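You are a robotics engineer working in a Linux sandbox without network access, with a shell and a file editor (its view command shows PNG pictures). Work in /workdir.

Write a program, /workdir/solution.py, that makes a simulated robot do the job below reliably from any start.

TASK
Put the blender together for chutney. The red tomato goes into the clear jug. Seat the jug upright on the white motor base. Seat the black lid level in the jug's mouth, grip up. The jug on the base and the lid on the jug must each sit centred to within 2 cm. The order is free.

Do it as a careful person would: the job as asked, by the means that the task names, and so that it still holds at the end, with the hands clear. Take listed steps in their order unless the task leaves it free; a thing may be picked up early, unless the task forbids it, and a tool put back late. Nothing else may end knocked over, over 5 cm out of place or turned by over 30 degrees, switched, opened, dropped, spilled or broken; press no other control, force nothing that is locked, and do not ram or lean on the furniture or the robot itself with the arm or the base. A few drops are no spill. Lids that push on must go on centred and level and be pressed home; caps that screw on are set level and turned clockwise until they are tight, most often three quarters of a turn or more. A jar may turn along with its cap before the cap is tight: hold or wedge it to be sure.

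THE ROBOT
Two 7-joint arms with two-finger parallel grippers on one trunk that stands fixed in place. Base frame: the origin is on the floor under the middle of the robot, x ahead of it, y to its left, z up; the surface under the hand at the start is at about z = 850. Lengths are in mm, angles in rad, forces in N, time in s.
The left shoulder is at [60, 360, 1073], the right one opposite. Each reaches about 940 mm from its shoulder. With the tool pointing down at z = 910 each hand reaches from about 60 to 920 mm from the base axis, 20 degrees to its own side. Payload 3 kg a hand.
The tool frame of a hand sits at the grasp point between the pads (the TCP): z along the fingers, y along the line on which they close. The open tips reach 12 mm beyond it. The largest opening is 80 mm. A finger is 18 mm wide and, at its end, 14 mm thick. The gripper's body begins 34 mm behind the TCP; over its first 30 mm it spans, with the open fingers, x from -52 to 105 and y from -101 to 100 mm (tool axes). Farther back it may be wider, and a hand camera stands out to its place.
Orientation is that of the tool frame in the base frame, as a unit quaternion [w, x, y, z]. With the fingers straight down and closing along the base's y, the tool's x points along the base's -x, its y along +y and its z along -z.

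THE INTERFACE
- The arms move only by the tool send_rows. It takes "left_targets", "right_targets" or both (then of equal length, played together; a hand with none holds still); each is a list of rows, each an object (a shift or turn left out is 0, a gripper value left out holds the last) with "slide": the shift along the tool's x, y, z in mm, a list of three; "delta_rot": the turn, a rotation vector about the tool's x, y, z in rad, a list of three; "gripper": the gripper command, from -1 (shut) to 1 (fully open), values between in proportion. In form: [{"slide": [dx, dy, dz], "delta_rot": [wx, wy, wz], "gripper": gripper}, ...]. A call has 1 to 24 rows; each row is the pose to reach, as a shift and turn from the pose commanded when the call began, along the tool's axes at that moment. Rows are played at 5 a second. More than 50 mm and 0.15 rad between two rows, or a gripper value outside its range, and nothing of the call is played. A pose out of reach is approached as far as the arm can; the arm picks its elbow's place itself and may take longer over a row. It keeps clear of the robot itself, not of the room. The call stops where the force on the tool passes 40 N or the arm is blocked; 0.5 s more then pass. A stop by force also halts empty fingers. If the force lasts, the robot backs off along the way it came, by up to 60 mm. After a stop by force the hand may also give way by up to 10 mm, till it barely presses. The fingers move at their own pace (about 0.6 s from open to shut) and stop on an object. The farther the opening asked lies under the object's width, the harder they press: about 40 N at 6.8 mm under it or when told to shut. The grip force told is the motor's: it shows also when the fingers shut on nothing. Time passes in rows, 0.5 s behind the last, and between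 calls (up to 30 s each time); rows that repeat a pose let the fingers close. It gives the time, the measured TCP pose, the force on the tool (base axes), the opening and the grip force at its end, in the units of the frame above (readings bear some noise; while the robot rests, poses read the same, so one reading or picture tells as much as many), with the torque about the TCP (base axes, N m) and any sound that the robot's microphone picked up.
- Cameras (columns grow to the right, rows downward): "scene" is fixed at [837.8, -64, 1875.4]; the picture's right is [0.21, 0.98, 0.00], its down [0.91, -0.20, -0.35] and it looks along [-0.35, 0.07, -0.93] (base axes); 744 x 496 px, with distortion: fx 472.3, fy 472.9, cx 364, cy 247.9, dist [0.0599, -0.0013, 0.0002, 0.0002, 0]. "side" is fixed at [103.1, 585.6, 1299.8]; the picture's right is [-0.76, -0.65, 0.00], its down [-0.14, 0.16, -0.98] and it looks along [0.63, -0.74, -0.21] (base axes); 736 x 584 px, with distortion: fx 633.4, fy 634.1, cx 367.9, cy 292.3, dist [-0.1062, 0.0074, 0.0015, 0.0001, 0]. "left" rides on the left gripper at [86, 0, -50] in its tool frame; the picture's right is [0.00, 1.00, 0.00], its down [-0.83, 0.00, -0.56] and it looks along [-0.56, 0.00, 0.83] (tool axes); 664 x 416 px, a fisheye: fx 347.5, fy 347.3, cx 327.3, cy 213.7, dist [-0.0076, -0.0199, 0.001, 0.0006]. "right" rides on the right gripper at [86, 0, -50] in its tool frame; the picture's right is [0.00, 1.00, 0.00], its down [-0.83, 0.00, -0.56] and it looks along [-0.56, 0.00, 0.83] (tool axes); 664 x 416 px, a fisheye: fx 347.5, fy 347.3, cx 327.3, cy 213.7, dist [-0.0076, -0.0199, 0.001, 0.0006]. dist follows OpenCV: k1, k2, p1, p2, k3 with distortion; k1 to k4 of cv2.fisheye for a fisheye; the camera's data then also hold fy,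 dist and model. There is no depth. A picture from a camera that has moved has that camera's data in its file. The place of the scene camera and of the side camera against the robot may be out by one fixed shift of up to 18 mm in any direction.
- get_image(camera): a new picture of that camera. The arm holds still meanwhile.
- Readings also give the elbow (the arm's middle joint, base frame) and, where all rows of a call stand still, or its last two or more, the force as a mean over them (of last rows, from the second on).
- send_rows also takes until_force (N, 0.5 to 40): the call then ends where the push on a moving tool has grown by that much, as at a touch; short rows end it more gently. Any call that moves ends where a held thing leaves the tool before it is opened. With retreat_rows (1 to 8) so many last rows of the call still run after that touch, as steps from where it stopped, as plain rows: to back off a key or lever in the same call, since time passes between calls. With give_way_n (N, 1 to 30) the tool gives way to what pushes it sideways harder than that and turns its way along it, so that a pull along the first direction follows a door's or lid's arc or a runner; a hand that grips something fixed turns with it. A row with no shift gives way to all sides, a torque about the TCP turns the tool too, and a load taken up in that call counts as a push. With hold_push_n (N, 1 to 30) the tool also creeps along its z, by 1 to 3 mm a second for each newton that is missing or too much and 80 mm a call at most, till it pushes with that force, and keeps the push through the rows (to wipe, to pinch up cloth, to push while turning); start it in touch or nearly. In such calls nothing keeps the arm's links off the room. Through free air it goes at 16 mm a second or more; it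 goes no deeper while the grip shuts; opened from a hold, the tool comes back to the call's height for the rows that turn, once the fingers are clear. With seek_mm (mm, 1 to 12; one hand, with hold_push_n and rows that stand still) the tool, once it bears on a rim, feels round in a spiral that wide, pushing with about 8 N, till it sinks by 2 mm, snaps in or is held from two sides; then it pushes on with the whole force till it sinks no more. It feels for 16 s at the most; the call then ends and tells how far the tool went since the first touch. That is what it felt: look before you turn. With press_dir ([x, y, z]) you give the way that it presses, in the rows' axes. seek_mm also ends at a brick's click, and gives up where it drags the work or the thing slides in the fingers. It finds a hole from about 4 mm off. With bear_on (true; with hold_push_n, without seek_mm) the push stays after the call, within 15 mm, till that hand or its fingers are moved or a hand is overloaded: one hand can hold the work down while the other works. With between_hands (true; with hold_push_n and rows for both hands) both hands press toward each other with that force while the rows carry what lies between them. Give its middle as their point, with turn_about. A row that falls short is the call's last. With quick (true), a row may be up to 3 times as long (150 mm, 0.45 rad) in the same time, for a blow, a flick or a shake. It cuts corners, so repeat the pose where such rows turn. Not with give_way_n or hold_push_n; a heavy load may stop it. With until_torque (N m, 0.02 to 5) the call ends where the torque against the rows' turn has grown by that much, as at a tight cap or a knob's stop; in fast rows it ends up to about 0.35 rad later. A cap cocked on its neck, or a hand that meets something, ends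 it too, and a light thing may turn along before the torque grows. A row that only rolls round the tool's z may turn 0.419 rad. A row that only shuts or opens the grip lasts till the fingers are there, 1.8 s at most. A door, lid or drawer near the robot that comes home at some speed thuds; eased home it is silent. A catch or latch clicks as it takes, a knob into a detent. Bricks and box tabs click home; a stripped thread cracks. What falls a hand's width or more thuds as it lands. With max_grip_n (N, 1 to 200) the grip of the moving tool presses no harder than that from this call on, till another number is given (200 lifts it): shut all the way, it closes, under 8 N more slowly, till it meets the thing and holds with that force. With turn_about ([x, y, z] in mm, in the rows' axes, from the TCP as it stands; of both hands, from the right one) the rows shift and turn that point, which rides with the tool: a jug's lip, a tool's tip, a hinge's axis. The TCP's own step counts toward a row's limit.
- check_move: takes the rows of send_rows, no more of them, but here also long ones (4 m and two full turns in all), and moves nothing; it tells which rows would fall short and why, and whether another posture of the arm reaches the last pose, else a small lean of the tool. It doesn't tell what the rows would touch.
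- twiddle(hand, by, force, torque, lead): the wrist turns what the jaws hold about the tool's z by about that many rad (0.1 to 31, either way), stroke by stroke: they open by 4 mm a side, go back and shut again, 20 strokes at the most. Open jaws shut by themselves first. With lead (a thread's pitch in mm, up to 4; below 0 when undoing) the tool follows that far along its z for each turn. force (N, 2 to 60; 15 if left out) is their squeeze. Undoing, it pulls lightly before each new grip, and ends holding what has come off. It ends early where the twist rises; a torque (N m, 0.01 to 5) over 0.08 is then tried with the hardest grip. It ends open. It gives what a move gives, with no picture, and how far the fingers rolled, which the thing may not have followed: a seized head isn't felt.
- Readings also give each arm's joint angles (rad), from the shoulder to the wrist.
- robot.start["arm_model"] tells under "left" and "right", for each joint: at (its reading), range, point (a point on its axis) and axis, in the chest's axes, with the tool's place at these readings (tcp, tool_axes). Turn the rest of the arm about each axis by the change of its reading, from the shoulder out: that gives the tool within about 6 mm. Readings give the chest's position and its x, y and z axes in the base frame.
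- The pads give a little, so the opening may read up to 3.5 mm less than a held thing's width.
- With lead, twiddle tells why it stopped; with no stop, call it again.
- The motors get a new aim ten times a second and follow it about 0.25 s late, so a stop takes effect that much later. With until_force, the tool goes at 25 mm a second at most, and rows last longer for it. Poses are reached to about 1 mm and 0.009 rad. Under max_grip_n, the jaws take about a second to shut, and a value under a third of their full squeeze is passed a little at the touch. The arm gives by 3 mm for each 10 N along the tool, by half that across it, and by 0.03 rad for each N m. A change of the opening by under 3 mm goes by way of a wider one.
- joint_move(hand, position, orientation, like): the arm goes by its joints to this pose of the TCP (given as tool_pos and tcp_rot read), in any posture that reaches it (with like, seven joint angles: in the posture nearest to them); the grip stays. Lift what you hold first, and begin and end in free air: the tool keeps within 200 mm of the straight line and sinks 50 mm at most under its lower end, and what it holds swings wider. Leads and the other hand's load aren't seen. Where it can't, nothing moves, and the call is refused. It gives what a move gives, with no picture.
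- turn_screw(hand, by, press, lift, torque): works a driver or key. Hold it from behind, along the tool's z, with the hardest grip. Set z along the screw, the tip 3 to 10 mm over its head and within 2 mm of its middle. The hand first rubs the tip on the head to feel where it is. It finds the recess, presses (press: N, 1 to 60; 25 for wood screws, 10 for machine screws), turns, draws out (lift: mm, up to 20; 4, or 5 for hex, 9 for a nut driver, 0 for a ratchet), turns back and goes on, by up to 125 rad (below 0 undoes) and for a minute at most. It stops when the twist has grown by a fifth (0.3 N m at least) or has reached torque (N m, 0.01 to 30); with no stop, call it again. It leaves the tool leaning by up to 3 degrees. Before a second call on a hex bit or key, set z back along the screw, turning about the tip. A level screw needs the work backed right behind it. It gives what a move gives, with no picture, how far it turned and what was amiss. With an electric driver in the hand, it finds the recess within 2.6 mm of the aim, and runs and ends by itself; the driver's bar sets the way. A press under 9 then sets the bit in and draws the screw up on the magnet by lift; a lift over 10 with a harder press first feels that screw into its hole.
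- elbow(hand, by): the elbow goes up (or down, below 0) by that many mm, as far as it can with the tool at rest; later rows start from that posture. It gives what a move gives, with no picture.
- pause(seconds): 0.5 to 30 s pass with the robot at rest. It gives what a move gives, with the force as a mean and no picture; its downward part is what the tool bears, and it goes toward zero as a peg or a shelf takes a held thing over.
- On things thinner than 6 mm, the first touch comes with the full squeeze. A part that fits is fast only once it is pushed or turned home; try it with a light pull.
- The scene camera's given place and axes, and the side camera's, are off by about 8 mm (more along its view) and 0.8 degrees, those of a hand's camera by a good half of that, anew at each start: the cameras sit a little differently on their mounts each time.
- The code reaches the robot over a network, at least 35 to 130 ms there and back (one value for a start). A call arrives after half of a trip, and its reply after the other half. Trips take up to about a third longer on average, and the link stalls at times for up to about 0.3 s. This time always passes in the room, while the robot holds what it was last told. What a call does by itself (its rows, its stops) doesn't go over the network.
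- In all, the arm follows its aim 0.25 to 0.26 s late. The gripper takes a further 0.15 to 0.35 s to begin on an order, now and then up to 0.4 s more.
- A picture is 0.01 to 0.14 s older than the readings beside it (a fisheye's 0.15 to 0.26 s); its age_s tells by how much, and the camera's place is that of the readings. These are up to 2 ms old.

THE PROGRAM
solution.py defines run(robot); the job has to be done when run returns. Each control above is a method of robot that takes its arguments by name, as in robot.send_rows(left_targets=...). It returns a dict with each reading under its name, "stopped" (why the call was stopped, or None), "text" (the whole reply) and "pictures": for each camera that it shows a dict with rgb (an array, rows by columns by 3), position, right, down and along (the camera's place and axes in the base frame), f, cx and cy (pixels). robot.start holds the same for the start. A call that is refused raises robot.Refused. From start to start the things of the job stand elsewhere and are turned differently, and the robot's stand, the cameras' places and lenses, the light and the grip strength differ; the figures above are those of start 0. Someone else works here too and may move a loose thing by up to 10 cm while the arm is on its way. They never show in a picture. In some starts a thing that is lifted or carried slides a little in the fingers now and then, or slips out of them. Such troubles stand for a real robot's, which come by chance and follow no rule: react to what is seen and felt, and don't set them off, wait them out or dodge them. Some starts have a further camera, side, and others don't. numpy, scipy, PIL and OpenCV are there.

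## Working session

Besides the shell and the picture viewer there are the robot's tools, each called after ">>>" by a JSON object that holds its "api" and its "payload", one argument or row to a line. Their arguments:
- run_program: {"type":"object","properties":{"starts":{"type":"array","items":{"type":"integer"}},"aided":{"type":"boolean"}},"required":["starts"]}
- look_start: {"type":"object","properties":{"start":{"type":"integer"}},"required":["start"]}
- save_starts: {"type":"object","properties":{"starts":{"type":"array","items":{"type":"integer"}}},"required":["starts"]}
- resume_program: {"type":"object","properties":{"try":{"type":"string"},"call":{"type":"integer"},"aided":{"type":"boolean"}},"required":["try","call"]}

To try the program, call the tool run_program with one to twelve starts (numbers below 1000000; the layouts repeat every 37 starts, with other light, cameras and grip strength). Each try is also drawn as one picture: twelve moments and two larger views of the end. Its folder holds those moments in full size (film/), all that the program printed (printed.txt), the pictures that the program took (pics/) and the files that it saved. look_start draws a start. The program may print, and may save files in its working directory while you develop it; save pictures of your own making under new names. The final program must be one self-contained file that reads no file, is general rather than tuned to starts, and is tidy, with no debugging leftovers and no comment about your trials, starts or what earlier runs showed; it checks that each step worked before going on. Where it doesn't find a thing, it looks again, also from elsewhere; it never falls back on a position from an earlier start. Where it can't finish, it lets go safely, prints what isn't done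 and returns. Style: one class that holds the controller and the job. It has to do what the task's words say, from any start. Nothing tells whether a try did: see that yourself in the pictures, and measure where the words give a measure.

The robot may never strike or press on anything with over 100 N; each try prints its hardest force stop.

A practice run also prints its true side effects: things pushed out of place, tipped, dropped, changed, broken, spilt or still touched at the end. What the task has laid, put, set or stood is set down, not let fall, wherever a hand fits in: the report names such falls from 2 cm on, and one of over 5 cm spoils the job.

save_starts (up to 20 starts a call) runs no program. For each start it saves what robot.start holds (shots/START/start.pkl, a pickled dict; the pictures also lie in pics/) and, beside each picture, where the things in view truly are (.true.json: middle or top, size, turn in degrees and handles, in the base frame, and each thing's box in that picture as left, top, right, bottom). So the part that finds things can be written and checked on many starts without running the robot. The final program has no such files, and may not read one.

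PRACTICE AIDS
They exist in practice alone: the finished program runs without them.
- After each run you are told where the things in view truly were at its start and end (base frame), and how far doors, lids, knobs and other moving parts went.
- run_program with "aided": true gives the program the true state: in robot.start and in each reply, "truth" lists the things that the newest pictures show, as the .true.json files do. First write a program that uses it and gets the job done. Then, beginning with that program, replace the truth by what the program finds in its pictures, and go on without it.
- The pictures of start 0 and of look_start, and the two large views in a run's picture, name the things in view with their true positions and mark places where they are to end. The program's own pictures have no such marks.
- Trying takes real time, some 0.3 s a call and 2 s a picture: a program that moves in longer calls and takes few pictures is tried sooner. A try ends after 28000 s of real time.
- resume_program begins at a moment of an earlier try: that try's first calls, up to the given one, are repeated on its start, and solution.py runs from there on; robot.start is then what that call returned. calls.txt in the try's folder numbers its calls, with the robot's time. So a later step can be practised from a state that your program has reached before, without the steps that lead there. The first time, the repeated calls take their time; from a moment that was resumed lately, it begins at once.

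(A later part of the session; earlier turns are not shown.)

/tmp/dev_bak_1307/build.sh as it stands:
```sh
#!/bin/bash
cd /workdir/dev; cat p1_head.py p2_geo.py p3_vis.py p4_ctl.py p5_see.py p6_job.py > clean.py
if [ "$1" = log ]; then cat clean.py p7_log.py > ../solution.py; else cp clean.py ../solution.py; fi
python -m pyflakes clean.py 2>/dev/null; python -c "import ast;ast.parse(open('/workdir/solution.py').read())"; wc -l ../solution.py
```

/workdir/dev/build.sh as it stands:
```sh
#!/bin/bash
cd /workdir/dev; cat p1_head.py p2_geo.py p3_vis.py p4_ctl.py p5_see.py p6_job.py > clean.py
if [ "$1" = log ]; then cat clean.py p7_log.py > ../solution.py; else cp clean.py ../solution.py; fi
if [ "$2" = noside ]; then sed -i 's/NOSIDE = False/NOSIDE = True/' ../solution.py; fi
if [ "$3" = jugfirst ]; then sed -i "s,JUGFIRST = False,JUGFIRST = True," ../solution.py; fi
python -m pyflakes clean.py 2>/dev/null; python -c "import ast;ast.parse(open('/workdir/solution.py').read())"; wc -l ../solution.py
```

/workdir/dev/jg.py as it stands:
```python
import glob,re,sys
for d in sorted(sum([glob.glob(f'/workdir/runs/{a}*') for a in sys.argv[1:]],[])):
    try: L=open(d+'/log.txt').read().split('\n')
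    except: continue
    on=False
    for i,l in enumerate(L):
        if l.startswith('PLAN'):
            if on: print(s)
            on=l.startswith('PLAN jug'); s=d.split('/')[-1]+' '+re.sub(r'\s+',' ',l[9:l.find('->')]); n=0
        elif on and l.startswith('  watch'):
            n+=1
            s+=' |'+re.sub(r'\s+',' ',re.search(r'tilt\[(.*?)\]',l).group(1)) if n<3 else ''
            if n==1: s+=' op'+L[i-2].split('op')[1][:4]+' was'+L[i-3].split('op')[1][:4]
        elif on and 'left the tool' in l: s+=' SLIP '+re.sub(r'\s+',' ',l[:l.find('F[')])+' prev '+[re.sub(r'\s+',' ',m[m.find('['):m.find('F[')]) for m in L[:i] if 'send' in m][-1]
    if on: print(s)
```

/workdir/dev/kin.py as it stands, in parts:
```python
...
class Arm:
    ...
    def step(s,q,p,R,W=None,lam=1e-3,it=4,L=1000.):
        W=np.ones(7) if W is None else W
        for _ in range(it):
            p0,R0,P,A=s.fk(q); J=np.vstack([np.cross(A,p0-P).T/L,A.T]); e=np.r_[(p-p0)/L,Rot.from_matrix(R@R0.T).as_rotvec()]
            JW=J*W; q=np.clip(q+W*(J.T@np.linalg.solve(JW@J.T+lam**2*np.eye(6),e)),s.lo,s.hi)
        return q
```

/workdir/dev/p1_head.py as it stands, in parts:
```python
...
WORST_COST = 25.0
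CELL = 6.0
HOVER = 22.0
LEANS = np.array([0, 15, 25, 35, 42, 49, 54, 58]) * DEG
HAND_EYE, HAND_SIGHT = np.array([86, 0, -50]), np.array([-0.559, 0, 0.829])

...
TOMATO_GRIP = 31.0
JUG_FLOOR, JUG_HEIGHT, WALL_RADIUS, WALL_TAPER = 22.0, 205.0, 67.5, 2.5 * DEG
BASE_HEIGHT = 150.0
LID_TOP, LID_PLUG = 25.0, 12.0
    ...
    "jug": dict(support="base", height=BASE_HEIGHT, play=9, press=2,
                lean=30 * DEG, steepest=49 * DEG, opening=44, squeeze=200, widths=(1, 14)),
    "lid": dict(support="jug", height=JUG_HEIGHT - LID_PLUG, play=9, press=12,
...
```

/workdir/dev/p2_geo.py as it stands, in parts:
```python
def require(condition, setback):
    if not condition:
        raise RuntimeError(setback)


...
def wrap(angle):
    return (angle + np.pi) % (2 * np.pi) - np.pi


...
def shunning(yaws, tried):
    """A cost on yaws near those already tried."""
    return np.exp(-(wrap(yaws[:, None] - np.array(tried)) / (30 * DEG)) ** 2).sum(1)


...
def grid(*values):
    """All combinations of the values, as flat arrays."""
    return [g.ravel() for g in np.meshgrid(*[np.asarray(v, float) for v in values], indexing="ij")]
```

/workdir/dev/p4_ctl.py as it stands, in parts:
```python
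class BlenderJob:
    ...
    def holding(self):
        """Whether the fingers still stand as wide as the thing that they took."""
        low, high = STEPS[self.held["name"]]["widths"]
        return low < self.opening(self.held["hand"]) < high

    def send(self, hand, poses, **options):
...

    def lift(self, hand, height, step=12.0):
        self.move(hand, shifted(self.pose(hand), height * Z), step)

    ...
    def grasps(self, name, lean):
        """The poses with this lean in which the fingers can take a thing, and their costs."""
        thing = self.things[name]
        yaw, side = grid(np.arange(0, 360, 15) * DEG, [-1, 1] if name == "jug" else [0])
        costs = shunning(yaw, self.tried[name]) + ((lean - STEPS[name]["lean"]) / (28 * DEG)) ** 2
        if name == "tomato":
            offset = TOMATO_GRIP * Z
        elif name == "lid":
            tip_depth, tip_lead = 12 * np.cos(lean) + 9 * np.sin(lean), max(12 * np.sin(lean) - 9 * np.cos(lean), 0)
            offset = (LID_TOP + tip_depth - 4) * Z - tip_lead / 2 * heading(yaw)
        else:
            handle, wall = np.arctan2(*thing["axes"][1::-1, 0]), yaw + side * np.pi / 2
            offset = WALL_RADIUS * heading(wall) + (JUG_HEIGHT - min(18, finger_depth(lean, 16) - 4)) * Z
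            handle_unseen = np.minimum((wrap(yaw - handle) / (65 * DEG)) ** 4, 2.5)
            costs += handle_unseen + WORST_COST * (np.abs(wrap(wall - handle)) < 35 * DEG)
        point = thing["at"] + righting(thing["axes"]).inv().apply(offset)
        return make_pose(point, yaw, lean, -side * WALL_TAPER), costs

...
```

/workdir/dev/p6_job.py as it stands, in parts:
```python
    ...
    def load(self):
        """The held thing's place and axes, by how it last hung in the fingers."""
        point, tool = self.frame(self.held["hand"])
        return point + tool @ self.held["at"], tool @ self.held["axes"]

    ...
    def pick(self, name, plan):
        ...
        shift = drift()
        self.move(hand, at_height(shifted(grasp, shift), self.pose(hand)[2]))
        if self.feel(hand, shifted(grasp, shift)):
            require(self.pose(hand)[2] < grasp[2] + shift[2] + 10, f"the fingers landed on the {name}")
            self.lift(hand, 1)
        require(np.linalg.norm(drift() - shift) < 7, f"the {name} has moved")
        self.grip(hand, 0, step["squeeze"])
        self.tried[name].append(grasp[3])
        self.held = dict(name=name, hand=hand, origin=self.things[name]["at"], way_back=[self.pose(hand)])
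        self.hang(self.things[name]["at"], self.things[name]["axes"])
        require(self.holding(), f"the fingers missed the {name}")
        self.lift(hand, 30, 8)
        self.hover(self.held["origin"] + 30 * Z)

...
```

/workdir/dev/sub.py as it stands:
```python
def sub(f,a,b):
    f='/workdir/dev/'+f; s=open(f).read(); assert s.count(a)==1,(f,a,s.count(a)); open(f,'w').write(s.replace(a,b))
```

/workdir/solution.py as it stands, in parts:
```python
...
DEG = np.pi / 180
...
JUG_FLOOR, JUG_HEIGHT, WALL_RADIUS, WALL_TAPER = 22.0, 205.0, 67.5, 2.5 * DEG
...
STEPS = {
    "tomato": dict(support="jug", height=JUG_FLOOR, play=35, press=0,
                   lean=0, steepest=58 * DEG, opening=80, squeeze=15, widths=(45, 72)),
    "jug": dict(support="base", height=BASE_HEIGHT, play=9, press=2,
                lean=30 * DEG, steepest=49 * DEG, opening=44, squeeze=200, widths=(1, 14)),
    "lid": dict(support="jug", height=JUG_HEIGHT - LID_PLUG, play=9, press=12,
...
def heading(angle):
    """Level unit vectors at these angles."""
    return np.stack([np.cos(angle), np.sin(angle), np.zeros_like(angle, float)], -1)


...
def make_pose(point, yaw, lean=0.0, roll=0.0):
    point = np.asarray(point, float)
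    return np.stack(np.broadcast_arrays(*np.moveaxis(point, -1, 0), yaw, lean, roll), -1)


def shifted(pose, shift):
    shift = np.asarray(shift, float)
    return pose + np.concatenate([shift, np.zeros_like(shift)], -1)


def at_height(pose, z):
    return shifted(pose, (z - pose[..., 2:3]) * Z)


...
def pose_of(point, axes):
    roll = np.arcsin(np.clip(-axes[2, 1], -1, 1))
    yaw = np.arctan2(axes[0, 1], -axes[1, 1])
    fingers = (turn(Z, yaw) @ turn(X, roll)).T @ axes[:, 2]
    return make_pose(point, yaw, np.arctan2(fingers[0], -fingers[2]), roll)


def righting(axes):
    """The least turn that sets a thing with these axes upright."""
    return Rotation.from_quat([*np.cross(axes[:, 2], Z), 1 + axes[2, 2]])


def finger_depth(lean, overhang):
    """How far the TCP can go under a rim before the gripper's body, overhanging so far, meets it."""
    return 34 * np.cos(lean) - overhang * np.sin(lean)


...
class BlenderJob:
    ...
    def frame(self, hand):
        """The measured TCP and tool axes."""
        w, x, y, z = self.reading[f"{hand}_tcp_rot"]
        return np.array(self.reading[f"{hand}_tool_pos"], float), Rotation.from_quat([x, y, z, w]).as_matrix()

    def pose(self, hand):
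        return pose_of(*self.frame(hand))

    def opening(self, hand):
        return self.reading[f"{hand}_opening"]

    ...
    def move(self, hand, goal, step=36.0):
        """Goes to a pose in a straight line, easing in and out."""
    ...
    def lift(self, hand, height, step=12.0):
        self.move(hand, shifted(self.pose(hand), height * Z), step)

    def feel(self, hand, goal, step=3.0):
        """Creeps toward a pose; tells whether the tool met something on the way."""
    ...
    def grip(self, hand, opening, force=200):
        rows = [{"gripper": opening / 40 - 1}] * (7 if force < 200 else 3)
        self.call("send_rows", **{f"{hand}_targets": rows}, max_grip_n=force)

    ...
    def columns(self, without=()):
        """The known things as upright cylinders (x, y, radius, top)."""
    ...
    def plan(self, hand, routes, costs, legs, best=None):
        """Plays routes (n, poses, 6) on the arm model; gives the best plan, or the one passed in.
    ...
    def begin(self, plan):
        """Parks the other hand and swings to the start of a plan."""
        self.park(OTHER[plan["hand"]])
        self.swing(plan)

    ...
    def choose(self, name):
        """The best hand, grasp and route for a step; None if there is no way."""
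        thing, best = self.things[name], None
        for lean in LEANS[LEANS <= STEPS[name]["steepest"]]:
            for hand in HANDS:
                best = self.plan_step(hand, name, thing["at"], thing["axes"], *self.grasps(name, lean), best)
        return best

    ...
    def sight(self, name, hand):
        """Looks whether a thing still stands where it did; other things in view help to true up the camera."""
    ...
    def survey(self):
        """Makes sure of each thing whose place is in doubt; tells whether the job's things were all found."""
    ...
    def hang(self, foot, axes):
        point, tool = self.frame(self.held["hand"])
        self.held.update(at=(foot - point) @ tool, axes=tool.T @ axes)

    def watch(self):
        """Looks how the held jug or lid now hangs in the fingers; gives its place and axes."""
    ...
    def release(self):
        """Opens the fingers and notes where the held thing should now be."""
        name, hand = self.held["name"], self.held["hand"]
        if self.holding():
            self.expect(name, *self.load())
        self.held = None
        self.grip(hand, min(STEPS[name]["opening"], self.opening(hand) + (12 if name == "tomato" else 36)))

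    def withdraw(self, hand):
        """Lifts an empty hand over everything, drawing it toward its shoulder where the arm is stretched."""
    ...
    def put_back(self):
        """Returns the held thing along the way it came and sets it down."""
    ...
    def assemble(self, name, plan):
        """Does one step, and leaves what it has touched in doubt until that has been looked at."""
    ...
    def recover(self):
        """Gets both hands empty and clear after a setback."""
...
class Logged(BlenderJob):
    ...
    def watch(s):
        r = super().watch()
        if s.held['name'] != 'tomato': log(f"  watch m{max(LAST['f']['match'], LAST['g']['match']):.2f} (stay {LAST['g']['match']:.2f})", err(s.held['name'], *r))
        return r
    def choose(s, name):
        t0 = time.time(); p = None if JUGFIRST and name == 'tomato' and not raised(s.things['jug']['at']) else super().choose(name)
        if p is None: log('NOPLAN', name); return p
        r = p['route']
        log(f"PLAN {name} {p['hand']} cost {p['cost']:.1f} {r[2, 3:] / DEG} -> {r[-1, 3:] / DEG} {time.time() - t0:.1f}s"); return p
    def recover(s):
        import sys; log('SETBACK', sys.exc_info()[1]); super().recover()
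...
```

```bash
cd /workdir/dev; export OMP_NUM_THREADS=1; python jg.py 017 018 019 020 021 022 2>&1 | tail -90
```

```text
017_start2 right cost 4.4 [45. 25. 2.5]  |-1.4 1.1 op3.8  was3.8  |-0. -0.1
017_start4 right cost 1.3 [330. 25. 2.5]  |1.1 2.1 op3.2  was3.2  |0.3 0.4
017_start6 right cost 0.6 [330. 15. 2.5]  |1.1 1.7 op2.9  was2.7  |0.3 0.1
017_start7 right cost 0.4 [345. 0. 2.5]  |2.1 6.9 op6.6  was4.6  |1.4 2.9
017_start8 right cost 0.5 [15. 0. 2.5]  |-1.6 2.5 op5.3  was4.9  |-0.4 0.7
017_start9 right cost 1.0 [315. 15. 2.5]  |5.1 5.1 op4.9  was4.2  | 0.2 -0.1
018_start10 right cost 1.3 [315. 15. 2.5]  |3.7 3.9 op4.1  was4.1  |-0.1 -0.1
018_start11 right cost 1.8 [345. 25. 2.5]  |3. 6.3 op6.4  was5.3  |0. 0.4
018_start13 right cost 2.4 [15. 25. 2.5]  |-0.3 1.5 op5.3  was5.0  |0.1 0.1
018_start14 right cost 1.6 [345. 0. 2.5]  |3.9 9.3 op7.7  was4.9  |2.4 4.4
018_start16 right cost 0.7 [ 0. 15. 2.5]  |-0.3 1.9 op3.0  was2.9  |-0. 0.1
018_start17 right cost 0.9 [330. 15. 2.5]  |0.7 1.4 op2.9  was3.0  |0.1 0.2
018_start18 right cost 0.2 [300. 0. -2.5]  |-2. 0.8 op4.8  was4.5  |-0.1 0.3
018_start19 right cost 2.8 [15. 42. 2.5]  |-0.5 8.5 op6.5  was5.0  |-0.3 1.7
018_start21 right cost 1.1 [0. 0. 2.5]  |-0.4 0.9 op2.9  was2.9  |-0.1 0.1
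018_start27 right cost 0.2 [300. 0. -2.5]  |-0.8 -0.8 op4.9  was4.9  |-0.1 -0.5
019_start22 right cost 0.2 [ 0. 35. -2.5]  |-0.3 -2.4 op3.2  was2.8  |-0. -0.5 SLIP  #46 send_ r t99 [ 563.7 -21.1 1224.4] [-0.1 35. -4.9]  prev [ 565.2 -22.6 1071.4] [-0.2 34.8 -4.8] 
019_start22 right cost 0.6 [30. 25. -2.5]  | 1.9 -4.1 op4.2  was3.8  | 0.1 -0.3
019_start23 right cost 0.1 [ 0. 35. -2.5]  |-0.3 -1.2 op3.0  was3.0  |-0.1 0.1
019_start24 right cost 0.1 [ 0. 35. -2.5]  |-0.4 -1.3 op3.0  was3.0  | 0. -0.6
019_start25 right cost 0.3 [330. 35. 2.5]  |0.7 1.4 op3.1  was2.9  |0.4 0.5
019_start26 right cost 0.4 [15. 35. -2.5]  | 3. -6.6 op7.0  was5.4  | 0.8 -1.9
019_start28 right cost 5.0 [330. 25. -2.5]  |-2.7 -4.  op3.9  was3.8  | 0.1 -0.2
019_start29 right cost 0.3 [15. 35. -2.5]  | 1.8 -4.8 op6.2  was5.5  | 0.4 -1.2
019_start30 right cost 0.1 [345. 35. -2.5]  |-0.7 -6.7 op6.1  was5.0  | 1.2 -0.6
019_start31 right cost 4.8 [45. 25. 2.5]  |-2.5 3.3 op5.2  was4.5  |-0. 0.1
019_start32 right cost 3.2 [345. 25. -2.5]  |-0.1 -2.5 op5.0  was5.1  |-0. -0.3 SLIP  #47 send_ r t97 [ 616.8 112.1 1199.6] [-15.3 25.5 -4.7]  prev [ 616.5 114.8 1067.7] [-15.5 25.4 -4.9] 
019_start33 right cost 0.1 [15. 25. -2.5]  | 3. -4.5 op5.2  was5.4  | 0.5 -6.9 SLIP  #50 send_ r t104 [ 625.9 96.8 1217.5] [ 15.1 25.8 -17.3]  prev [ 627.5 98.2 1086.1] [ 15.4 25.3 -17.4] 
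019_start33 right cost 0.4 [330. 25. 2.5]  |2. 2.2 op5.6  was5.3  |0.2 0.1
019_start36 right cost 0.1 [300. 25. -2.5]  |-4.4 -2.9 op6.1  was5.1  |-0.3 -0.9
021_start0 right cost 5.6 [330. 25. -2.5]  |-3. -5.3 op4.4  was4.2  | 0. -0.3
021_start12 left cost 2.4 [45. 62. -2.5]  | 16.2 -14.2 op6.1  was4.1  SLIP  #42 send_ l t106 [ 512.7 72.9 1092.8] [ 44.5 63.7 -24.6]  prev [ 510. 66.2 1086.9] [45.2 62.2 -2.5] 
021_start15 right cost 0.7 [ 0. 49. 2.5]  |0. 1.5 op3.2  was2.7  |-0.1 -0. 
021_start20 right cost 1.2 [30. 49. -2.5]  | 3. -3.7 op4.3  was4.0  | 0.3 -0.4 SLIP  #52 send_ r t117 [ 560. 41. 1227.9] [30.2 50. -7.4]  prev [ 559.4 40. 1078.7] [30.2 49.8 -7.4] 
021_start20 right cost 1.1 [315. 42. 2.5]  |6.3 5.2 op6.1  was5.3  |0.5 0.3
021_start27 right cost 0.2 [300. 25. -2.5]  |-2.4 -1.6 op5.6  was5.7  |-1. -0.7
021_start3 right cost 1.6 [330. 25. -2.5]  |-3.5 -6.1 op4.9  was4.6  |-0.2 -0.2
021_start32 right cost 3.3 [345. 25. -2.5]  |-0.1 -2.2 op5.4  was5.3  |-0.1 0. 
021_start35 right cost 0.7 [15. 35. 2.5]  |-0.9 7.  op6.3  was5.0  |-0.2 0.7
021_start5 right cost 5.3 [45. 25. 2.5]  |-3. 3.1 op4.0  was4.0  |0.9 0.2
022_start12 right cost 0.2 [ 0. 35. -2.5]  | 0. -4.6 op4.2  was2.9  | 0.1 -1.4
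022_start15 right cost 1.0 [330. 49. 2.5]  |0.3 1.1 op3.0  was2.9  |0. 0.3
022_start18 right cost 0.3 [285. 25. -2.5]  |-6. -1.2 op4.6  was4.4  |-0.4 0.2 SLIP  #50 send_ r t107 [ 485. -374.5 1213.1] [-74.8 24.5 -8.7]  prev [ 485.6 -374.2 1066.6] [-74.9 24.6 -8.4] 
022_start19 right cost 1.1 [300. 42. 2.5]  |6.5 3.7 op6.2  was4.7  |5. 3.
022_start27 right cost 0.3 [300. 25. -2.5]  |-1.9 -1.5 op5.4  was5.3  |-0.4 -0.6
022_start73 right cost 0.2 [300. 25. -2.5]  |-5. -3.6 op6.4  was5.2  |-1.5 -1.2
```

```bash
cd /workdir/dev; export OMP_NUM_THREADS=1; cat > jw.py <<'EOF'
import glob,re,sys,pickle,numpy as np
from scipy.spatial.transform import Rotation as R
rows=[]
for d in sorted(sum([glob.glob(f'/workdir/runs/{a}*') for a in sys.argv[1:]],[])):
    try: P=pickle.load(open(d+'/pics.pkl','rb'))
    except Exception as e: continue
    prev=None
    for i,p in enumerate(P):
        h=p['held']
        if h and h['name']=='jug' and not (prev and prev['held']):
            hand=h['hand']; rd=prev['read']; T=prev['truth']
            j=T.get('blender jug') or T.get('blender jug_top')
            pos=np.array(rd[hand+'_tool_pos']); w,x,y,z=rd[hand+'_tcp_rot']; A=R.from_quat([x,y,z,w]).as_matrix()
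            at=prev['things']['jug']['at']; ax=prev['things']['jug']['axes']
            hd=np.degrees(np.arctan2(ax[1,0],ax[0,0]))
            wall=np.degrees(np.arctan2(*(pos-at)[1::-1]))
            lean=np.degrees(np.arccos(-A[2,2]))
            if not rows: print({k:v for k,v in T.items() if 'jug' in k})
            rows.append(((wall-hd)%360, d.split('/')[-1], hd, lean, pos[2]-850-205, p['read'][hand+'_opening'], p['read'][hand+'_grip_force']))
        prev=p
for r in sorted(rows): print('%6.1f %-12s hd%7.1f lean%5.1f depth%6.1f op%5.1f F%5.1f'%r)
EOF
python jw.py 015 016 017 018 019 021 022
```

```text
Traceback (most recent call last):
  File "/workdir/dev/jw.py", line 9, in <module>
    h=p['held']
      ~^^^^^^^^
KeyError: 'held'
```

```bash
cd /workdir/dev; export OMP_NUM_THREADS=1; sed -i "s/h=p\['held'\]/h=p.get('held')/; s/prev\['held'\]/prev.get('held')/" jw.py; python jw.py 015 016 017 018 019 021 022
```

```text
{'blender jug_top': {'name': 'blender jug', 'top': [623.0, 91.0, 872.0], 'size': [70.0, 70.0], 'yaw': 0.0}, 'blender jug': {'name': 'blender jug', 'centre': [648.0, 91.0, 953.0], 'size': [190.0, 136.0, 205.0], 'yaw': 0.0, 'tilt': 0, 'foot_top_z': [850.0, 1055.0], 'handles': [[731.0, 91.0, 977.0]]}, "blender jug's rim_top": {'name': "blender jug's rim", 'top': [623.0, 91.0, 1055.0], 'size': [24.0, 24.0], 'yaw': 90.0}}
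  60.3 021_start3   hd   -0.2 lean 25.1 depth -17.6 op  4.9 F 29.1
  60.5 019_start28  hd   -0.5 lean 25.2 depth -17.8 op  3.9 F 41.7
  60.5 022_start18  hd  -44.9 lean 24.9 depth -17.6 op  4.6 F 39.9
  60.6 019_start22  hd   59.8 lean 25.0 depth -17.7 op  4.2 F 25.4
  60.9 021_start0   hd   -0.6 lean 25.5 depth -17.7 op  4.4 F 40.3
  74.5 019_start30  hd   -0.1 lean 35.1 depth -14.0 op  6.1 F 26.6
  74.6 022_start27  hd  -44.7 lean 25.2 depth -17.8 op  5.4 F 32.4
  75.1 018_start27  hd  -45.0 lean  2.4 depth -17.8 op  4.9 F 32.0
  75.2 021_start27  hd  -44.8 lean 25.0 depth -18.7 op  5.6 F 32.2
  75.4 022_start73  hd  -45.3 lean 25.4 depth -17.2 op  6.4 F 20.9
  75.9 019_start36  hd  -45.3 lean 25.0 depth -18.3 op  6.1 F 25.2
  76.1 019_start32  hd    0.0 lean 24.9 depth -17.8 op  5.0 F 35.1
  76.4 021_start32  hd   -0.3 lean 25.2 depth -17.4 op  5.4 F 34.5
  89.8 019_start24  hd   -0.5 lean 35.1 depth -15.2 op  3.0 F 39.3
  90.0 019_start22  hd   -0.1 lean 35.2 depth -13.4 op  3.2 F 24.9
  90.6 022_start12  hd   -0.5 lean 34.9 depth -15.1 op  4.2 F 21.1
  90.7 019_start23  hd   -0.5 lean 35.4 depth -14.8 op  3.0 F 43.4
 104.0 019_start26  hd    0.2 lean 35.0 depth -14.4 op  7.0 F 30.6
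 105.0 019_start29  hd    0.0 lean 35.4 depth -14.3 op  6.2 F 36.4
 106.6 019_start33  hd   -1.4 lean 25.0 depth -17.4 op  5.2 F 42.4
 123.1 021_start20  hd   -3.1 lean 48.8 depth  -6.5 op  4.3 F 35.3
 134.9 021_start12  hd   -0.2 lean 62.4 depth   1.4 op  6.1 F 20.8
 210.0 022_start19  hd   -0.2 lean 41.9 depth -10.9 op  6.2 F 20.3
 224.6 018_start10  hd    0.1 lean 15.1 depth -18.1 op  4.1 F 35.7
 224.7 021_start20  hd    0.3 lean 42.0 depth -10.4 op  6.1 F 35.2
 225.0 017_start9   hd    0.0 lean 15.1 depth -17.1 op  4.9 F 38.3
 230.2 019_start33  hd   10.1 lean 25.1 depth -18.6 op  5.6 F 42.3
 239.3 022_start15  hd    0.2 lean 49.0 depth  -6.8 op  3.0 F 32.0
 239.5 016_start4   hd    0.4 lean 25.1 depth -17.6 op  3.4 F 28.8
 239.8 018_start17  hd    0.1 lean 15.1 depth -17.9 op  2.9 F 33.6
 239.8 017_start4   hd    0.1 lean 25.2 depth -18.8 op  3.2 F 28.8
 240.3 017_start6   hd   -0.1 lean 15.2 depth -17.7 op  2.9 F 32.9
 240.5 019_start25  hd   -0.1 lean 35.1 depth -14.1 op  3.1 F 29.0
 255.4 017_start7   hd    0.0 lean  2.5 depth -17.6 op  6.6 F 22.1
 255.5 018_start14  hd   -0.6 lean  2.7 depth -17.7 op  7.7 F 20.1
 256.3 018_start11  hd   -0.8 lean 25.2 depth -18.0 op  6.4 F 37.6
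 269.2 021_start15  hd    0.3 lean 49.0 depth  -6.3 op  3.2 F 31.8
 270.0 018_start21  hd    0.1 lean  2.4 depth -18.2 op  2.9 F 34.9
 270.1 018_start16  hd   -0.1 lean 15.1 depth -18.0 op  3.0 F 30.4
 283.8 018_start13  hd    0.2 lean 25.0 depth -19.2 op  5.3 F 39.4
 285.1 021_start35  hd   -0.0 lean 35.2 depth -14.1 op  6.3 F 21.7
 285.6 018_start19  hd    0.0 lean 42.2 depth  -9.5 op  6.5 F 20.3
 286.0 016_start1   hd    0.1 lean 35.0 depth -14.5 op  5.5 F 34.0
 286.2 017_start8   hd   -0.5 lean  2.6 depth -19.5 op  5.3 F 25.2
 314.6 019_start31  hd   -0.0 lean 25.0 depth -18.4 op  5.2 F 29.8
 315.6 021_start5   hd   -0.2 lean 25.3 depth -17.8 op  4.0 F 37.7
 316.0 017_start2   hd   -0.4 lean 25.2 depth -18.7 op  3.8 F 40.1
```

```bash
cd /workdir/runs; grep -n -A42 "PLAN jug" 022_start19/log.txt | cut -c1-200
```

```text
61:PLAN jug right cost 1.1 [300.   42.    2.5] -> [340.   42.    2.5] 0.6s
62-    #32 joint r t78 [ 602.1  -25.9 1260.1] [-60.1  42.2   2.7] F[-0.3, 0.8, 0.0] op80.0  
63-    #33 send_ r t80 [ 602.   -27.  1260.1] [-60.   42.    2.6] F[0.5, 0.6, 0.1] op43.9  
64-    #34 pic 8 right
65-  track base right True m1.00 [ 925.1 -214.2  850. ] tilt[-0. -0.] ERR [-0.9 -0.2 -0. ] [-0. -0.]
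66-  track lid right True m0.99 [ 568.5 -270.1  850. ] tilt[-0.  0.] ERR [-0.5 -0.1  0. ] truetilt 0
67-  track jug right True m0.83 [673.4 -15.5 849.9] tilt[0. 0.] ERR [-0.6 -0.5 -0.1] [0. 0.]
68-    #35 send_ r t82 [ 614.5  -48.8 1229.7] [-60.2  42.    2.7] F[-0.3, -0.3, 0.0] op43.9  
69-    #36 send_ r t85 [ 613.   -50.4 1086.4] [-59.7  42.    2.2] F[0.7, 0.0, -0.5] op43.9  
70-    #37 pic 9 right
71-  track base right False m0.00 
72-  track lid right True m0.99 [ 568.5 -270.3  850. ] tilt[-0. -0.] ERR [-0.5 -0.3  0. ] truetilt 0
73-  track jug right True m0.85 [673.3 -15.3 849.9] tilt[0. 0.] ERR [-0.7 -0.3 -0.1] [0. 0.]
74-    #38 send_ r t87 [ 614.8  -48.2 1087.3] [-59.7  42.    2.2] F[-0.1, 0.3, 0.2] op43.9  
75-    #39 send_F r t91 [ 615.6  -48.3 1044.1] [-60.3  41.8   2.9] F[-0.3, 0.9, 0.5] op43.9  
76-    #40 pic 10 right
77-  track base right False m0.00 
78-  track lid right True m0.97 [ 568.5 -270.4  850. ] tilt[-0. -0.] ERR [-0.5 -0.4  0. ] truetilt 0
79-  track jug right True m0.82 [673.3 -15.2 849.9] tilt[0. 0.] ERR [-0.7 -0.2 -0.1] [0. 0.]
80-    #41 send_ r t93 [ 615.6  -48.5 1044.3] [-60.3  41.7   3. ] F[-0.3, -1.2, -0.3] op4.7  
81-    #42 send_ r t95 [ 615.7  -49.2 1073.9] [-60.1  41.9   2.7] F[0.2, 0.4, -9.1] op6.2  
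82-    #43 pic 11 right
83-  watch m0.87 (stay 0.16) [652.2 -32.1 872.4] tilt[6.5 3.7] ERR [-0.3 -0.8  0.2] [-0.1  0.3]
84-    #44 send_ r t98 [ 615.   -45.1 1074.7] [-60.2  42.   10.4] F[0.6, -0.9, -8.6] op8.3  
85-    #45 pic 12 right
86-  watch m0.83 (stay 0.15) [658.4 -29.7 873.9] tilt[5. 3.] ERR [-0.5 -0.6  0.8] [-0.3  0.2]
87-    #46 send_ r t101 [ 612.6  -40.3 1074.2] [-60.3  41.9  16.2] F[-0.4, 0.8, -8.4] op10.4  
88-    #47 pic 13 right
89-  watch m0.79 (stay 0.30) [658.8 -22.2 873.7] tilt[4.6 2. ] ERR [ 0.8 -0.5  0.6] [-0.4  0.1]
90-    #48 send_ r t103 [ 611.4  -40.8 1076.2] [-60.2  42.3  21.1] F[0.4, -0.5, -8.8] op11.6  
91-    #49 pic 14 right
92-  watch m0.77 (stay 0.77) [664.7 -18.2 877.7] tilt[2.2 0.7] ERR [0.9 0.  0.6] [-0.9  0.1]
93-    #50 send_ r t106 [ 611.9  -40.3 1075.9] [-59.9  42.8  23.4] F[0.8, 0.8, -8.5] op11.8  
94-    #51 send_ r t108 [ 611.3  -40.8 1228. ] [-59.8  43.   23.6] F[-0.1, -0.3, -8.8] op13.3  
95-    #52 send_ r t112 [ 790.1 -185.9 1226.5] [-34.9  42.4  23.4] F[-0.4, -0.1, -8.4] op13.0  
96-    #53 pic 15 right
97-  track base right True m0.98 [ 925.7 -213.9  850. ] tilt[-0.  0.] ERR [-0.3  0.1 -0. ] [-0.  0.]
98-    #54 send_ r t115 [ 895.4 -272.3 1229.1] [-19.7  43.3  23.4] F[-0.3, -0.7, -9.3] op13.0  
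99-    #55 pic 16 right
100-  watch m0.76 (stay 0.11) [ 901.4 -231.9 1022.3] tilt[6.5 6.6] ERR [-0.1  0.7  0. ] [-0.1  0. ]
101-    #56 send_ r t119 [ 896.9 -277.5 1219.5] [-17.6  47.4  31.6] F[-0.2, 0.0, -8.6] op15.3  
102-SETBACK the jug slipped out of the fingers
103-    #57 send_ r t120 [ 896.5 -277.6 1220.2] [-17.6  47.4  31.6] F[-0.3, -1.2, -0.2] op44.6  
```

```bash
cd /workdir/runs; grep -n -A42 "PLAN jug" 022_start12/log.txt | cut -c1-200; ls 022_start12; cat 022_start12/printed.txt
```

```text
60:PLAN jug right cost 0.2 [ 0.  35.  -2.5] -> [20.  35.  -2.5] 0.6s
61-    #31 joint r t78 [ 536.3   85.5 1259.1] [ 0.2 35.1 -2.4] F[0.4, 0.2, -0.3] op80.0  
62-    #32 send_ r t80 [ 536.5   84.7 1259. ] [ 0.1 34.9 -2.3] F[1.0, -0.1, -0.3] op43.8  
63-    #33 pic 8 right
64-  track base right True m1.00 [ 840.  -138.1  850.2] tilt[0. 0.] ERR [-0.  -1.1  0.2] [0. 0.]
65-  track lid right True m0.94 [ 595.  -191.3  850.1] tilt[-0. -0.] ERR [ 0.  -0.3  0.1] truetilt 0
66-  track jug right True m0.85 [559.7  17.1 850.4] tilt[ 0. -0.] ERR [-0.3 -0.9  0.4] [ 0. -0.]
67-    #34 send_ r t82 [ 560.9   85.1 1226.2] [ 0.1 34.9 -2.3] F[-0.3, 0.6, 0.3] op43.8  
68-    #35 send_ r t85 [ 559.4   81.9 1084.2] [-0.4 35.3 -2.8] F[0.0, 0.4, 0.4] op43.8  
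69-    #36 pic 9 right
70-  track base right False m0.02 
71-  track lid right True m0.80 [ 594.9 -191.3  850.1] tilt[-0. -0.] ERR [-0.1 -0.3  0.1] truetilt 0
72-  track jug right True m0.87 [559.5  17.1 850.4] tilt[ 0. -0.] ERR [-0.5 -0.9  0.4] [ 0. -0.]
73-    #37 send_ r t87 [ 559.1   85.7 1083.5] [ 0.1 34.9 -2.3] F[-0.5, -0.4, 0.7] op43.8  
74-    #38 send_F r t91 [ 559.5   84.5 1039.9] [ 0.1 34.8 -2.8] F[0.0, -0.1, -0.1] op43.8  
75-    #39 pic 10 right
76-  track base right False m0.00 
77-  track lid right False m0.65 
78-  track jug right True m0.82 [559.5  17.1 850.5] tilt[ 0. -0.] ERR [-0.5 -0.9  0.5] [ 0. -0.]
79-    #40 send_ r t93 [ 559.4   84.3 1040. ] [ 0.  34.8 -3. ] F[-0.1, -0.6, -0.1] op2.9  
80-    #41 send_ r t95 [ 559.2   84.  1070.4] [ 0.  34.9 -2.6] F[-0.1, -0.1, -8.0] op4.2  
81-    #42 pic 11 right
82-  watch m0.83 (stay 0.31) [561.5  31.1 876.7] tilt[ 0.  -4.6] ERR [ 0.7 -1.6  0.6] [-0.3 -0.2]
83-    #43 send_ r t98 [ 557.2   84.9 1068.8] [ 0.1 34.9 -7.3] F[0.6, 1.2, -8.4] op4.7  
84-    #44 pic 12 right
85-  watch m0.81 (stay 0.81) [559.8  22.1 878. ] tilt[ 0.1 -1.4] ERR [-0.  -1.4  1. ] [-0.2 -0.1]
86-    #45 send_ r t100 [ 556.4   85.6 1070. ] [ 0.1 35.2 -8.8] F[0.3, 0.5, -8.5] op5.1  
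87-    #46 pic 13 right
88-  watch m0.80 (stay 0.80) [561.1  20.1 879.7] tilt[ 0. -1.] ERR [ 0.1 -1.1  0.7] [ 0.  -0.4]
89-    #47 send_ r t102 [ 555.5   85.8 1069.7] [ 0.1 35.2 -9.6] F[-0.2, -0.7, -8.6] op5.1  
90-    #48 pic 14 right
91-  watch m0.79 (stay 0.78) [560.1  19.2 879.6] tilt[ 0.1 -0.7] ERR [ 0.2 -0.9  0.6] [-0.2 -0.4]
92-    #49 send_ r t104 [ 554.5   85.8 1070.1] [ -0.   35.1 -10.3] F[-0.8, 0.3, -8.2] op5.0  
93-    #50 send_ r t107 [ 553.5   86.6 1221.1] [ -0.1  35.2 -10.5] F[0.0, -0.6, -8.2] op5.9  
94-    #51 send_ r t110 [ 697.2   -3.7 1221.6] [ 11.3  34.9 -10.2] F[-0.3, -0.3, -8.9] op6.0  
95-    #52 pic 15 right
96-  track base right True m0.71 [ 840.  -138.   850.2] tilt[0. 0.] ERR [-0.  -1.   0.2] [0. 0.]
97-    #53 send_ r t112 [ 812.7  -73.8 1222. ] [ 19.8  35.  -10.6] F[0.5, 0.1, -8.2] op6.0  
98-    #54 pic 16 right
99-  watch m0.79 (stay 0.79) [ 838.6 -130.4 1031.2] tilt[ 0.7 -1.5] ERR [-0.  -0.8  1.2] [-0.2 -0.2]
100-    #55 send_ r t115 [ 812.4  -77.3 1210.6] [ 19.9  35.1 -12.1] F[0.2, -0.4, -7.1] op6.1  
101-    #56 pic 17 right
102-  watch m0.75 (stay 0.74) [ 840.  -138.3 1021.5] tilt[ 0.3 -0.2] ERR [ 0.1 -0.1  1.5] [-0.1 -0.5]
calls.txt
film
film.png
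log.txt
pics
pics.pkl
printed.txt
solution.py
The blender is put together.
```

```bash
cd /workdir/dev; cat > x1.py <<'EOF'


class Exp(Logged):
    def trial(s, lean, rel, depth):
        hand = 'right'; s.views = []
        s.doubted.add('jug'); assert s.survey()
        t = s.things['jug']; handle = np.arctan2(*t['axes'][1::-1, 0]); wall = handle + rel * DEG
        side = 1 if rel < 180 else -1
        yaw = wall - side * np.pi / 2; lean = lean * DEG
        d = finger_depth(lean, 16) + 6 if depth is None else depth
        g = make_pose(t['at'] + (WALL_RADIUS - (d - 18) * 0.044) * heading(wall) + (JUG_HEIGHT - d) * Z, yaw, lean, -side * WALL_TAPER)
        up = at_height(g, 1160)
        p = s.plan(hand, np.stack([up, up, g])[None], np.zeros(1), [(s.columns(['jug', 'tomato']), None)] * 2)
        if p is None: print(lean / DEG, rel, depth, 'noplan'); return
        s.begin(p); s.grip(hand, 44)
        s.move(hand, shifted(g, 45 * Z)); s.sight('jug', hand)
        sh = s.things['jug']['at'] - t['at']
        touched = s.feel(hand, shifted(g, sh)); z0 = s.pose(hand)[2]
        if touched: s.lift(hand, 1.5)
        z1 = s.pose(hand)[2]
        s.grip(hand, 0); o0 = s.opening(hand)
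        s.held = dict(name='jug', hand=hand, origin=s.things['jug']['at'], way_back=[s.pose(hand)]); s.hang(s.things['jug']['at'], s.things['jug']['axes'])
        out = []
        s.lift(hand, 20, 8)
        for k in range(3):
            foot, axes = s.watch(); out.append((round(righting(axes).magnitude() / DEG, 1), s.opening(hand)))
            if k < 2:
                point, tool = s.frame(hand); fix = righting(axes)
                s.move(hand, pose_of(s.held['origin'] + 20 * Z + fix.apply(point - foot), fix.as_matrix() @ tool), 10)
        s.lift(hand, 40, 25); s.lift(hand, -40, 25); foot, axes = s.watch(); out.append((round(righting(axes).magnitude() / DEG, 1), s.opening(hand)))
        print(f'lean {lean / DEG:.0f} rel {rel} touched {touched} d0 {1055 - z0:.1f} d {1055 - z1:.1f} op {o0} F {s.reading[hand + "_grip_force"]}', [(float(a), b) for a, b in out], 'roll', round(s.pose(hand)[5] / DEG, 1))
        s.put_back(); s.release(); s.withdraw(hand)
    def run(s):
        STEPS['jug']['widths'] = (1, 30)
        s.survey(); s.assemble('tomato', s.choose('tomato')); s.survey()
        for t in TRIALS:
            try: s.trial(*t)
            except RuntimeError as e: print(t, e); s.recover()
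TRIALS = [(42, 270, 10.6), (42, 270, None), (42, 255, None), (49, 270, None), (25, 270, 18), (25, 270, None), (25, 255, None), (0, 270, 18), (0, 270, None), (0, 255, None)]
Logged = Exp
EOF
./build.sh log; cat x1.py >> ../solution.py
```

```text
1206 ../solution.py
```

>>> {"api": "run_program", "payload": {
  "starts": [19],
  "aided": true
}}

```text
start 19: the program ran to its end; ended at 620 s after 377 calls; force stops 0; side effects: none; picture: runs/023_start19/film.png
truly, at the start (base frame, mm): tomato middle [698.0, 184.0, 876.0]; blender jug top [674.0, -15.0, 872.0], turned 0.0 degrees; blender jug middle [699.0, -15.0, 953.0], turned 0.0 degrees; blender's base top [930.0, -216.0, 1000.0], turned 6.0 degrees; blender lid middle [569.0, -270.0, 869.0], turned -180.0 degrees; blender jug's rim top [674.0, -15.0, 1055.0], turned 90.0 degrees
truly, at the end (base frame, mm): tomato middle [679.0, 3.0, 898.0]; blender jug top [676.0, -1.0, 872.0], turned -17.0 degrees; blender jug middle [700.0, -8.0, 953.0], turned -17.0 degrees; blender's base top [930.0, -216.0, 1000.0], turned 6.0 degrees; blender lid middle [569.0, -270.0, 869.0], turned -180.0 degrees; blender jug's rim top [676.0, -1.0, 1055.0], turned 73.0 degrees; kettle lid middle [901.0, 135.0, 1065.0], turned to -0.0 degrees (shut 0.0, open 82.0); blender speed dial middle [838.0, -226.0, 935.0], turned to 0.0 degrees (shut 0.0, open 120.0); kettle switch middle [803.0, 83.0, 888.0], turned to 0.0 degrees (shut 0.0, open 14.0); blender drive middle [930.0, -216.0, 996.0], turned to -4.9 degrees (shut 0.0, open 180.0); kettle middle [900.0, 107.0, 964.0], turned -90.0 degrees; blender middle [930.0, -216.0, 925.0], turned -84.0 degrees
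truly, parts that move: kettle lid turns from 0 (shut) to 82 (open) degrees: -0 at the start, -0 to -0 on the way, -0 at the end; kettle switch turns from 0 (shut) to 14 (open) degrees: 0 at the start, 0 to 0 on the way, 0 at the end; kitchen scale tare button slides from 0 (shut) to 2 (open) mm: -0 at the start, -0 to -0 on the way, -0 at the end; timer dial turns from 0 (shut) to 355 (open) degrees: 0 at the start, 0 to 0 on the way, 0 at the end; blender speed dial turns from 0 (shut) to 120 (open) degrees: 0 at the start, 0 to 0 on the way, 0 at the end; blender drive turns from 0 (shut) to 180 (open) degrees: -4.9 at the start, -4.9 to -4.9 on the way, -4.9 at the end
lean 42 rel 270 touched False d0 10.9 d 10.9 op 2.8 F 20.2 [(3.9, 4.2), (2.2, 4.9), (1.3, 5.4), (2.2, 5.8)] roll 8.7
lean 42 rel 270 touched True d0 16.1 d 13.5 op 2.9 F 20.1 [(3.7, 4.3), (1.9, 4.9), (1.4, 5.4), (2.0, 5.6)] roll 8.7
lean 42 rel 255 touched True d0 15.7 d 15.5 op 6.0 F 20.0 [(12.6, 8.1), (1.7, 9.0), (1.0, 9.0), (1.2, 9.1)] roll 16.3
lean 49 rel 270 touched True d0 11.3 d 10.3 op 2.8 F 20.2 [(5.4, 4.7), (1.4, 5.0), (1.6, 5.8), (2.5, 6.1)] roll 9.2
lean 25 rel 270 touched False d0 18.1 d 18.1 op 2.7 F 20.4 [(8.1, 5.2), (3.9, 6.9), (2.0, 7.7), (2.6, 7.6)] roll 14.2
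lean 25 rel 270 touched True d0 25.4 d 24.1 op 2.9 F 20.1 [(7.5, 5.3), (3.7, 6.5), (1.9, 7.2), (2.6, 7.8)] roll 14.0
lean 25 rel 255 touched True d0 25.6 d 22.7 op 5.2 F 20.2 [(10.2, 6.9), (5.4, 9.0), (2.5, 10.0), (3.4, 10.2)] roll 17.6
lean 0 rel 270 touched False d0 19.5 d 19.5 op 3.0 F 19.6 [(9.0, 5.4), (5.2, 7.1), (3.4, 8.5), (3.9, 8.5)] roll 16.6
lean 0 rel 270 touched True d0 34.1 d 31.7 op 2.9 F 20.0 [(9.1, 5.6), (2.9, 6.9), (3.6, 7.6), (4.5, 8.2)] roll 14.1
lean 0 rel 255 touched True d0 34.0 d 32.1 op 5.1 F 19.8 [(10.1, 7.9), (5.7, 9.6), (2.9, 11.0), (3.2, 11.0)] roll 18.5
```

```bash
cd /workdir/dev; cat > ed.py <<'EOF'
from sub import sub
sub('p1_head.py', "JUG_FLOOR, JUG_HEIGHT, WALL_RADIUS, WALL_TAPER = 22.0, 205.0, 67.5, 2.5 * DEG\n",
 "JUG_FLOOR, JUG_HEIGHT = 22.0, 205.0\nWALL_RADIUS, WALL_TAPER, WALL_FACETS = 67.5, 2.5 * DEG, 14\n")
sub('p1_head.py', "lean=30 * DEG, steepest=49", "lean=38 * DEG, steepest=49")
sub('p1_head.py', "HOVER = 22.0\n", "HOVER = 22.0\nGENTLE = 12.0\n")
sub('p4_ctl.py', '''        """Whether the fingers still stand as wide as the thing that they took."""
        low, high = STEPS[self.held["name"]]["widths"]
        return low < self.opening(self.held["hand"]) < high
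''', '''        """Whether the thing that the fingers took still keeps them apart."""
        return self.opening(self.held["hand"]) > STEPS[self.held["name"]]["widths"][0]
''')
sub('p4_ctl.py', '''        thing = self.things[name]
        yaw, side = grid(np.arange(0, 360, 15) * DEG, [-1, 1] if name == "jug" else [0])
        costs = shunning(yaw, self.tried[name]) + ((lean - STEPS[name]["lean"]) / (28 * DEG)) ** 2
        if name == "tomato":
            offset = TOMATO_GRIP * Z
        elif name == "lid":
            tip_depth, tip_lead = 12 * np.cos(lean) + 9 * np.sin(lean), max(12 * np.sin(lean) - 9 * np.cos(lean), 0)
            offset = (LID_TOP + tip_depth - 4) * Z - tip_lead / 2 * heading(yaw)
        else:
            handle, wall = np.arctan2(*thing["axes"][1::-1, 0]), yaw + side * np.pi / 2
            offset = WALL_RADIUS * heading(wall) + (JUG_HEIGHT - min(18, finger_depth(lean, 16) - 4)) * Z
            handle_unseen = np.minimum((wrap(yaw - handle) / (65 * DEG)) ** 4, 2.5)
            costs += handle_unseen + WORST_COST * (np.abs(wrap(wall - handle)) < 35 * DEG)
''', '''        thing, yaw, side, costs = self.things[name], np.arange(0, 360, 15) * DEG, 0, 0
        if name == "tomato":
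            offset = TOMATO_GRIP * Z
        elif name == "lid":
            tip_depth, tip_lead = 12 * np.cos(lean) + 9 * np.sin(lean), max(12 * np.sin(lean) - 9 * np.cos(lean), 0)
            offset = (LID_TOP + max(tip_depth, -6 - finger_depth(lean, 52)) - 4) * Z - tip_lead / 2 * heading(yaw)
        else:
            facet, side = grid(np.arange(1.5, WALL_FACETS - 1, 0.5), [-1, 1])
            handle = np.arctan2(*thing["axes"][1::-1, 0])
            wall = handle + 2 * np.pi * facet / WALL_FACETS
            yaw = wall - side * np.pi / 2
            offset = (WALL_RADIUS * heading(wall) - 3 * np.sin(lean) * heading(yaw)
                      + (JUG_HEIGHT - min(18, finger_depth(lean, 16) - 1.5)) * Z)
            on_a_ridge, handle_unseen = facet % 1 == 0, np.minimum((wrap(yaw - handle) / (65 * DEG)) ** 4, 2.5)
            costs = 4 * on_a_ridge + handle_unseen
        costs = costs + shunning(yaw, self.tried[name]) + ((lean - STEPS[name]["lean"]) / (28 * DEG)) ** 2
''')
sub('p4_ctl.py', "def lift(self, hand, height, step=12.0):", "def lift(self, hand, height, step=GENTLE):")
sub('p6_job.py', '''        self.held = dict(name=name, hand=hand, origin=self.things[name]["at"], way_back=[self.pose(hand)])
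        self.hang(self.things[name]["at"], self.things[name]["axes"])
        require(self.holding(), f"the fingers missed the {name}")
''', '''        if not step["widths"][0] < self.opening(hand) < step["widths"][1]:
            self.grip(hand, step["opening"])
            raise RuntimeError(f"the fingers missed the {name}")
        self.held = dict(name=name, hand=hand, origin=self.things[name]["at"], way_back=[self.pose(hand)])
        self.hang(self.things[name]["at"], self.things[name]["axes"])
''')
s=open('p6_job.py').read()
s=s.replace(", 25)\n", ", GENTLE)\n").replace(", 12)\n", ", GENTLE)\n").replace("@ tool), 10)", "@ tool), GENTLE)")
open('p6_job.py','w').write(s)
EOF
python ed.py; grep -n GENTLE p*.py; ./build.sh log; cat t27.py
```

```text
p1_head.py:30:GENTLE = 12.0
p4_ctl.py:99:    def lift(self, hand, height, step=GENTLE):
p6_job.py:45:            self.move(hand, pose_of(place + fix.apply(point - foot), fix.as_matrix() @ tool), GENTLE)
p6_job.py:100:                self.move(hand, pose, GENTLE)
p6_job.py:105:        self.move(hand, shifted(over, shift), GENTLE)
p6_job.py:113:        self.move(hand, at_height(mouth, pose[2]), GENTLE)
p6_job.py:114:        self.move(hand, shifted(mouth, 38 * Z), GENTLE)
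p6_job.py:164:                self.move(hand, at_height(self.pose(hand), way[-1][2]), GENTLE)
p6_job.py:166:                self.move(hand, pose, GENTLE)
p6_job.py:167:            self.move(hand, shifted(grasp, 40 * Z), GENTLE)
1212 ../solution.py
import sys,pickle,time,os,multiprocessing as mp
from clean import *
from diag import explain
np.set_printoptions(suppress=True,linewidth=200,precision=0)
class R: pass
def make(i):
    r=R(); r.start=pickle.load(open(f'/workdir/shots/{i}/start.pkl','rb'))
    j=BlenderJob(r); f=f'/tmp/things{i}.pkl'
    if not os.path.exists(f):
        for n in THINGS: j.find(n,j.views)
        pickle.dump((j.things,j.belief),open(f,'wb'))
    j.things,j.belief=pickle.load(open(f,'rb')); j.reading=dict(j.reading); return j
def park(j,h):
    p=j.plan_visit([h],j.berth(h)[None],np.zeros(1)); j.reading[h+'_joint angles']=p['joints']; return p['cost']
def work(i):
    j=make(i); s=f'{i}: park {[round(float(park(j,h)),1) for h in HANDS]}'
    for n in STEPS:
        t=time.time()
        try: p=j.choose(n); require(p,'')
        except RuntimeError: s+=f'\n   {n} NONE '; continue
        ro=p['route']; o=f"{n} {p['hand'][0]} c{p['cost']:.1f} {ro[2,3:5]/DEG}>{ro[-1,3:5]/DEG} "
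        s+=('\n   '+o+explain(j,n,p)) if p['cost']>1.9 else ' | '+o
        if n=='jug':
            j.expect('jug',j.seat('jug'),turn(Z,ro[-1,3]-ro[2,3])@j.things['jug']['axes']); s+='h%d'%(np.arctan2(*j.things['jug']['axes'][1::-1,0])/DEG)
        if n!='lid': j.expect('tomato',j.seat('tomato'),UPRIGHT)
    return s
if __name__=='__main__':
    cv2.setNumThreads(1)
    with mp.Pool(2) as p:
        for s in p.imap(work,[int(a) for a in sys.argv[1:] if a.isdigit()]): print(s,flush=True)
```

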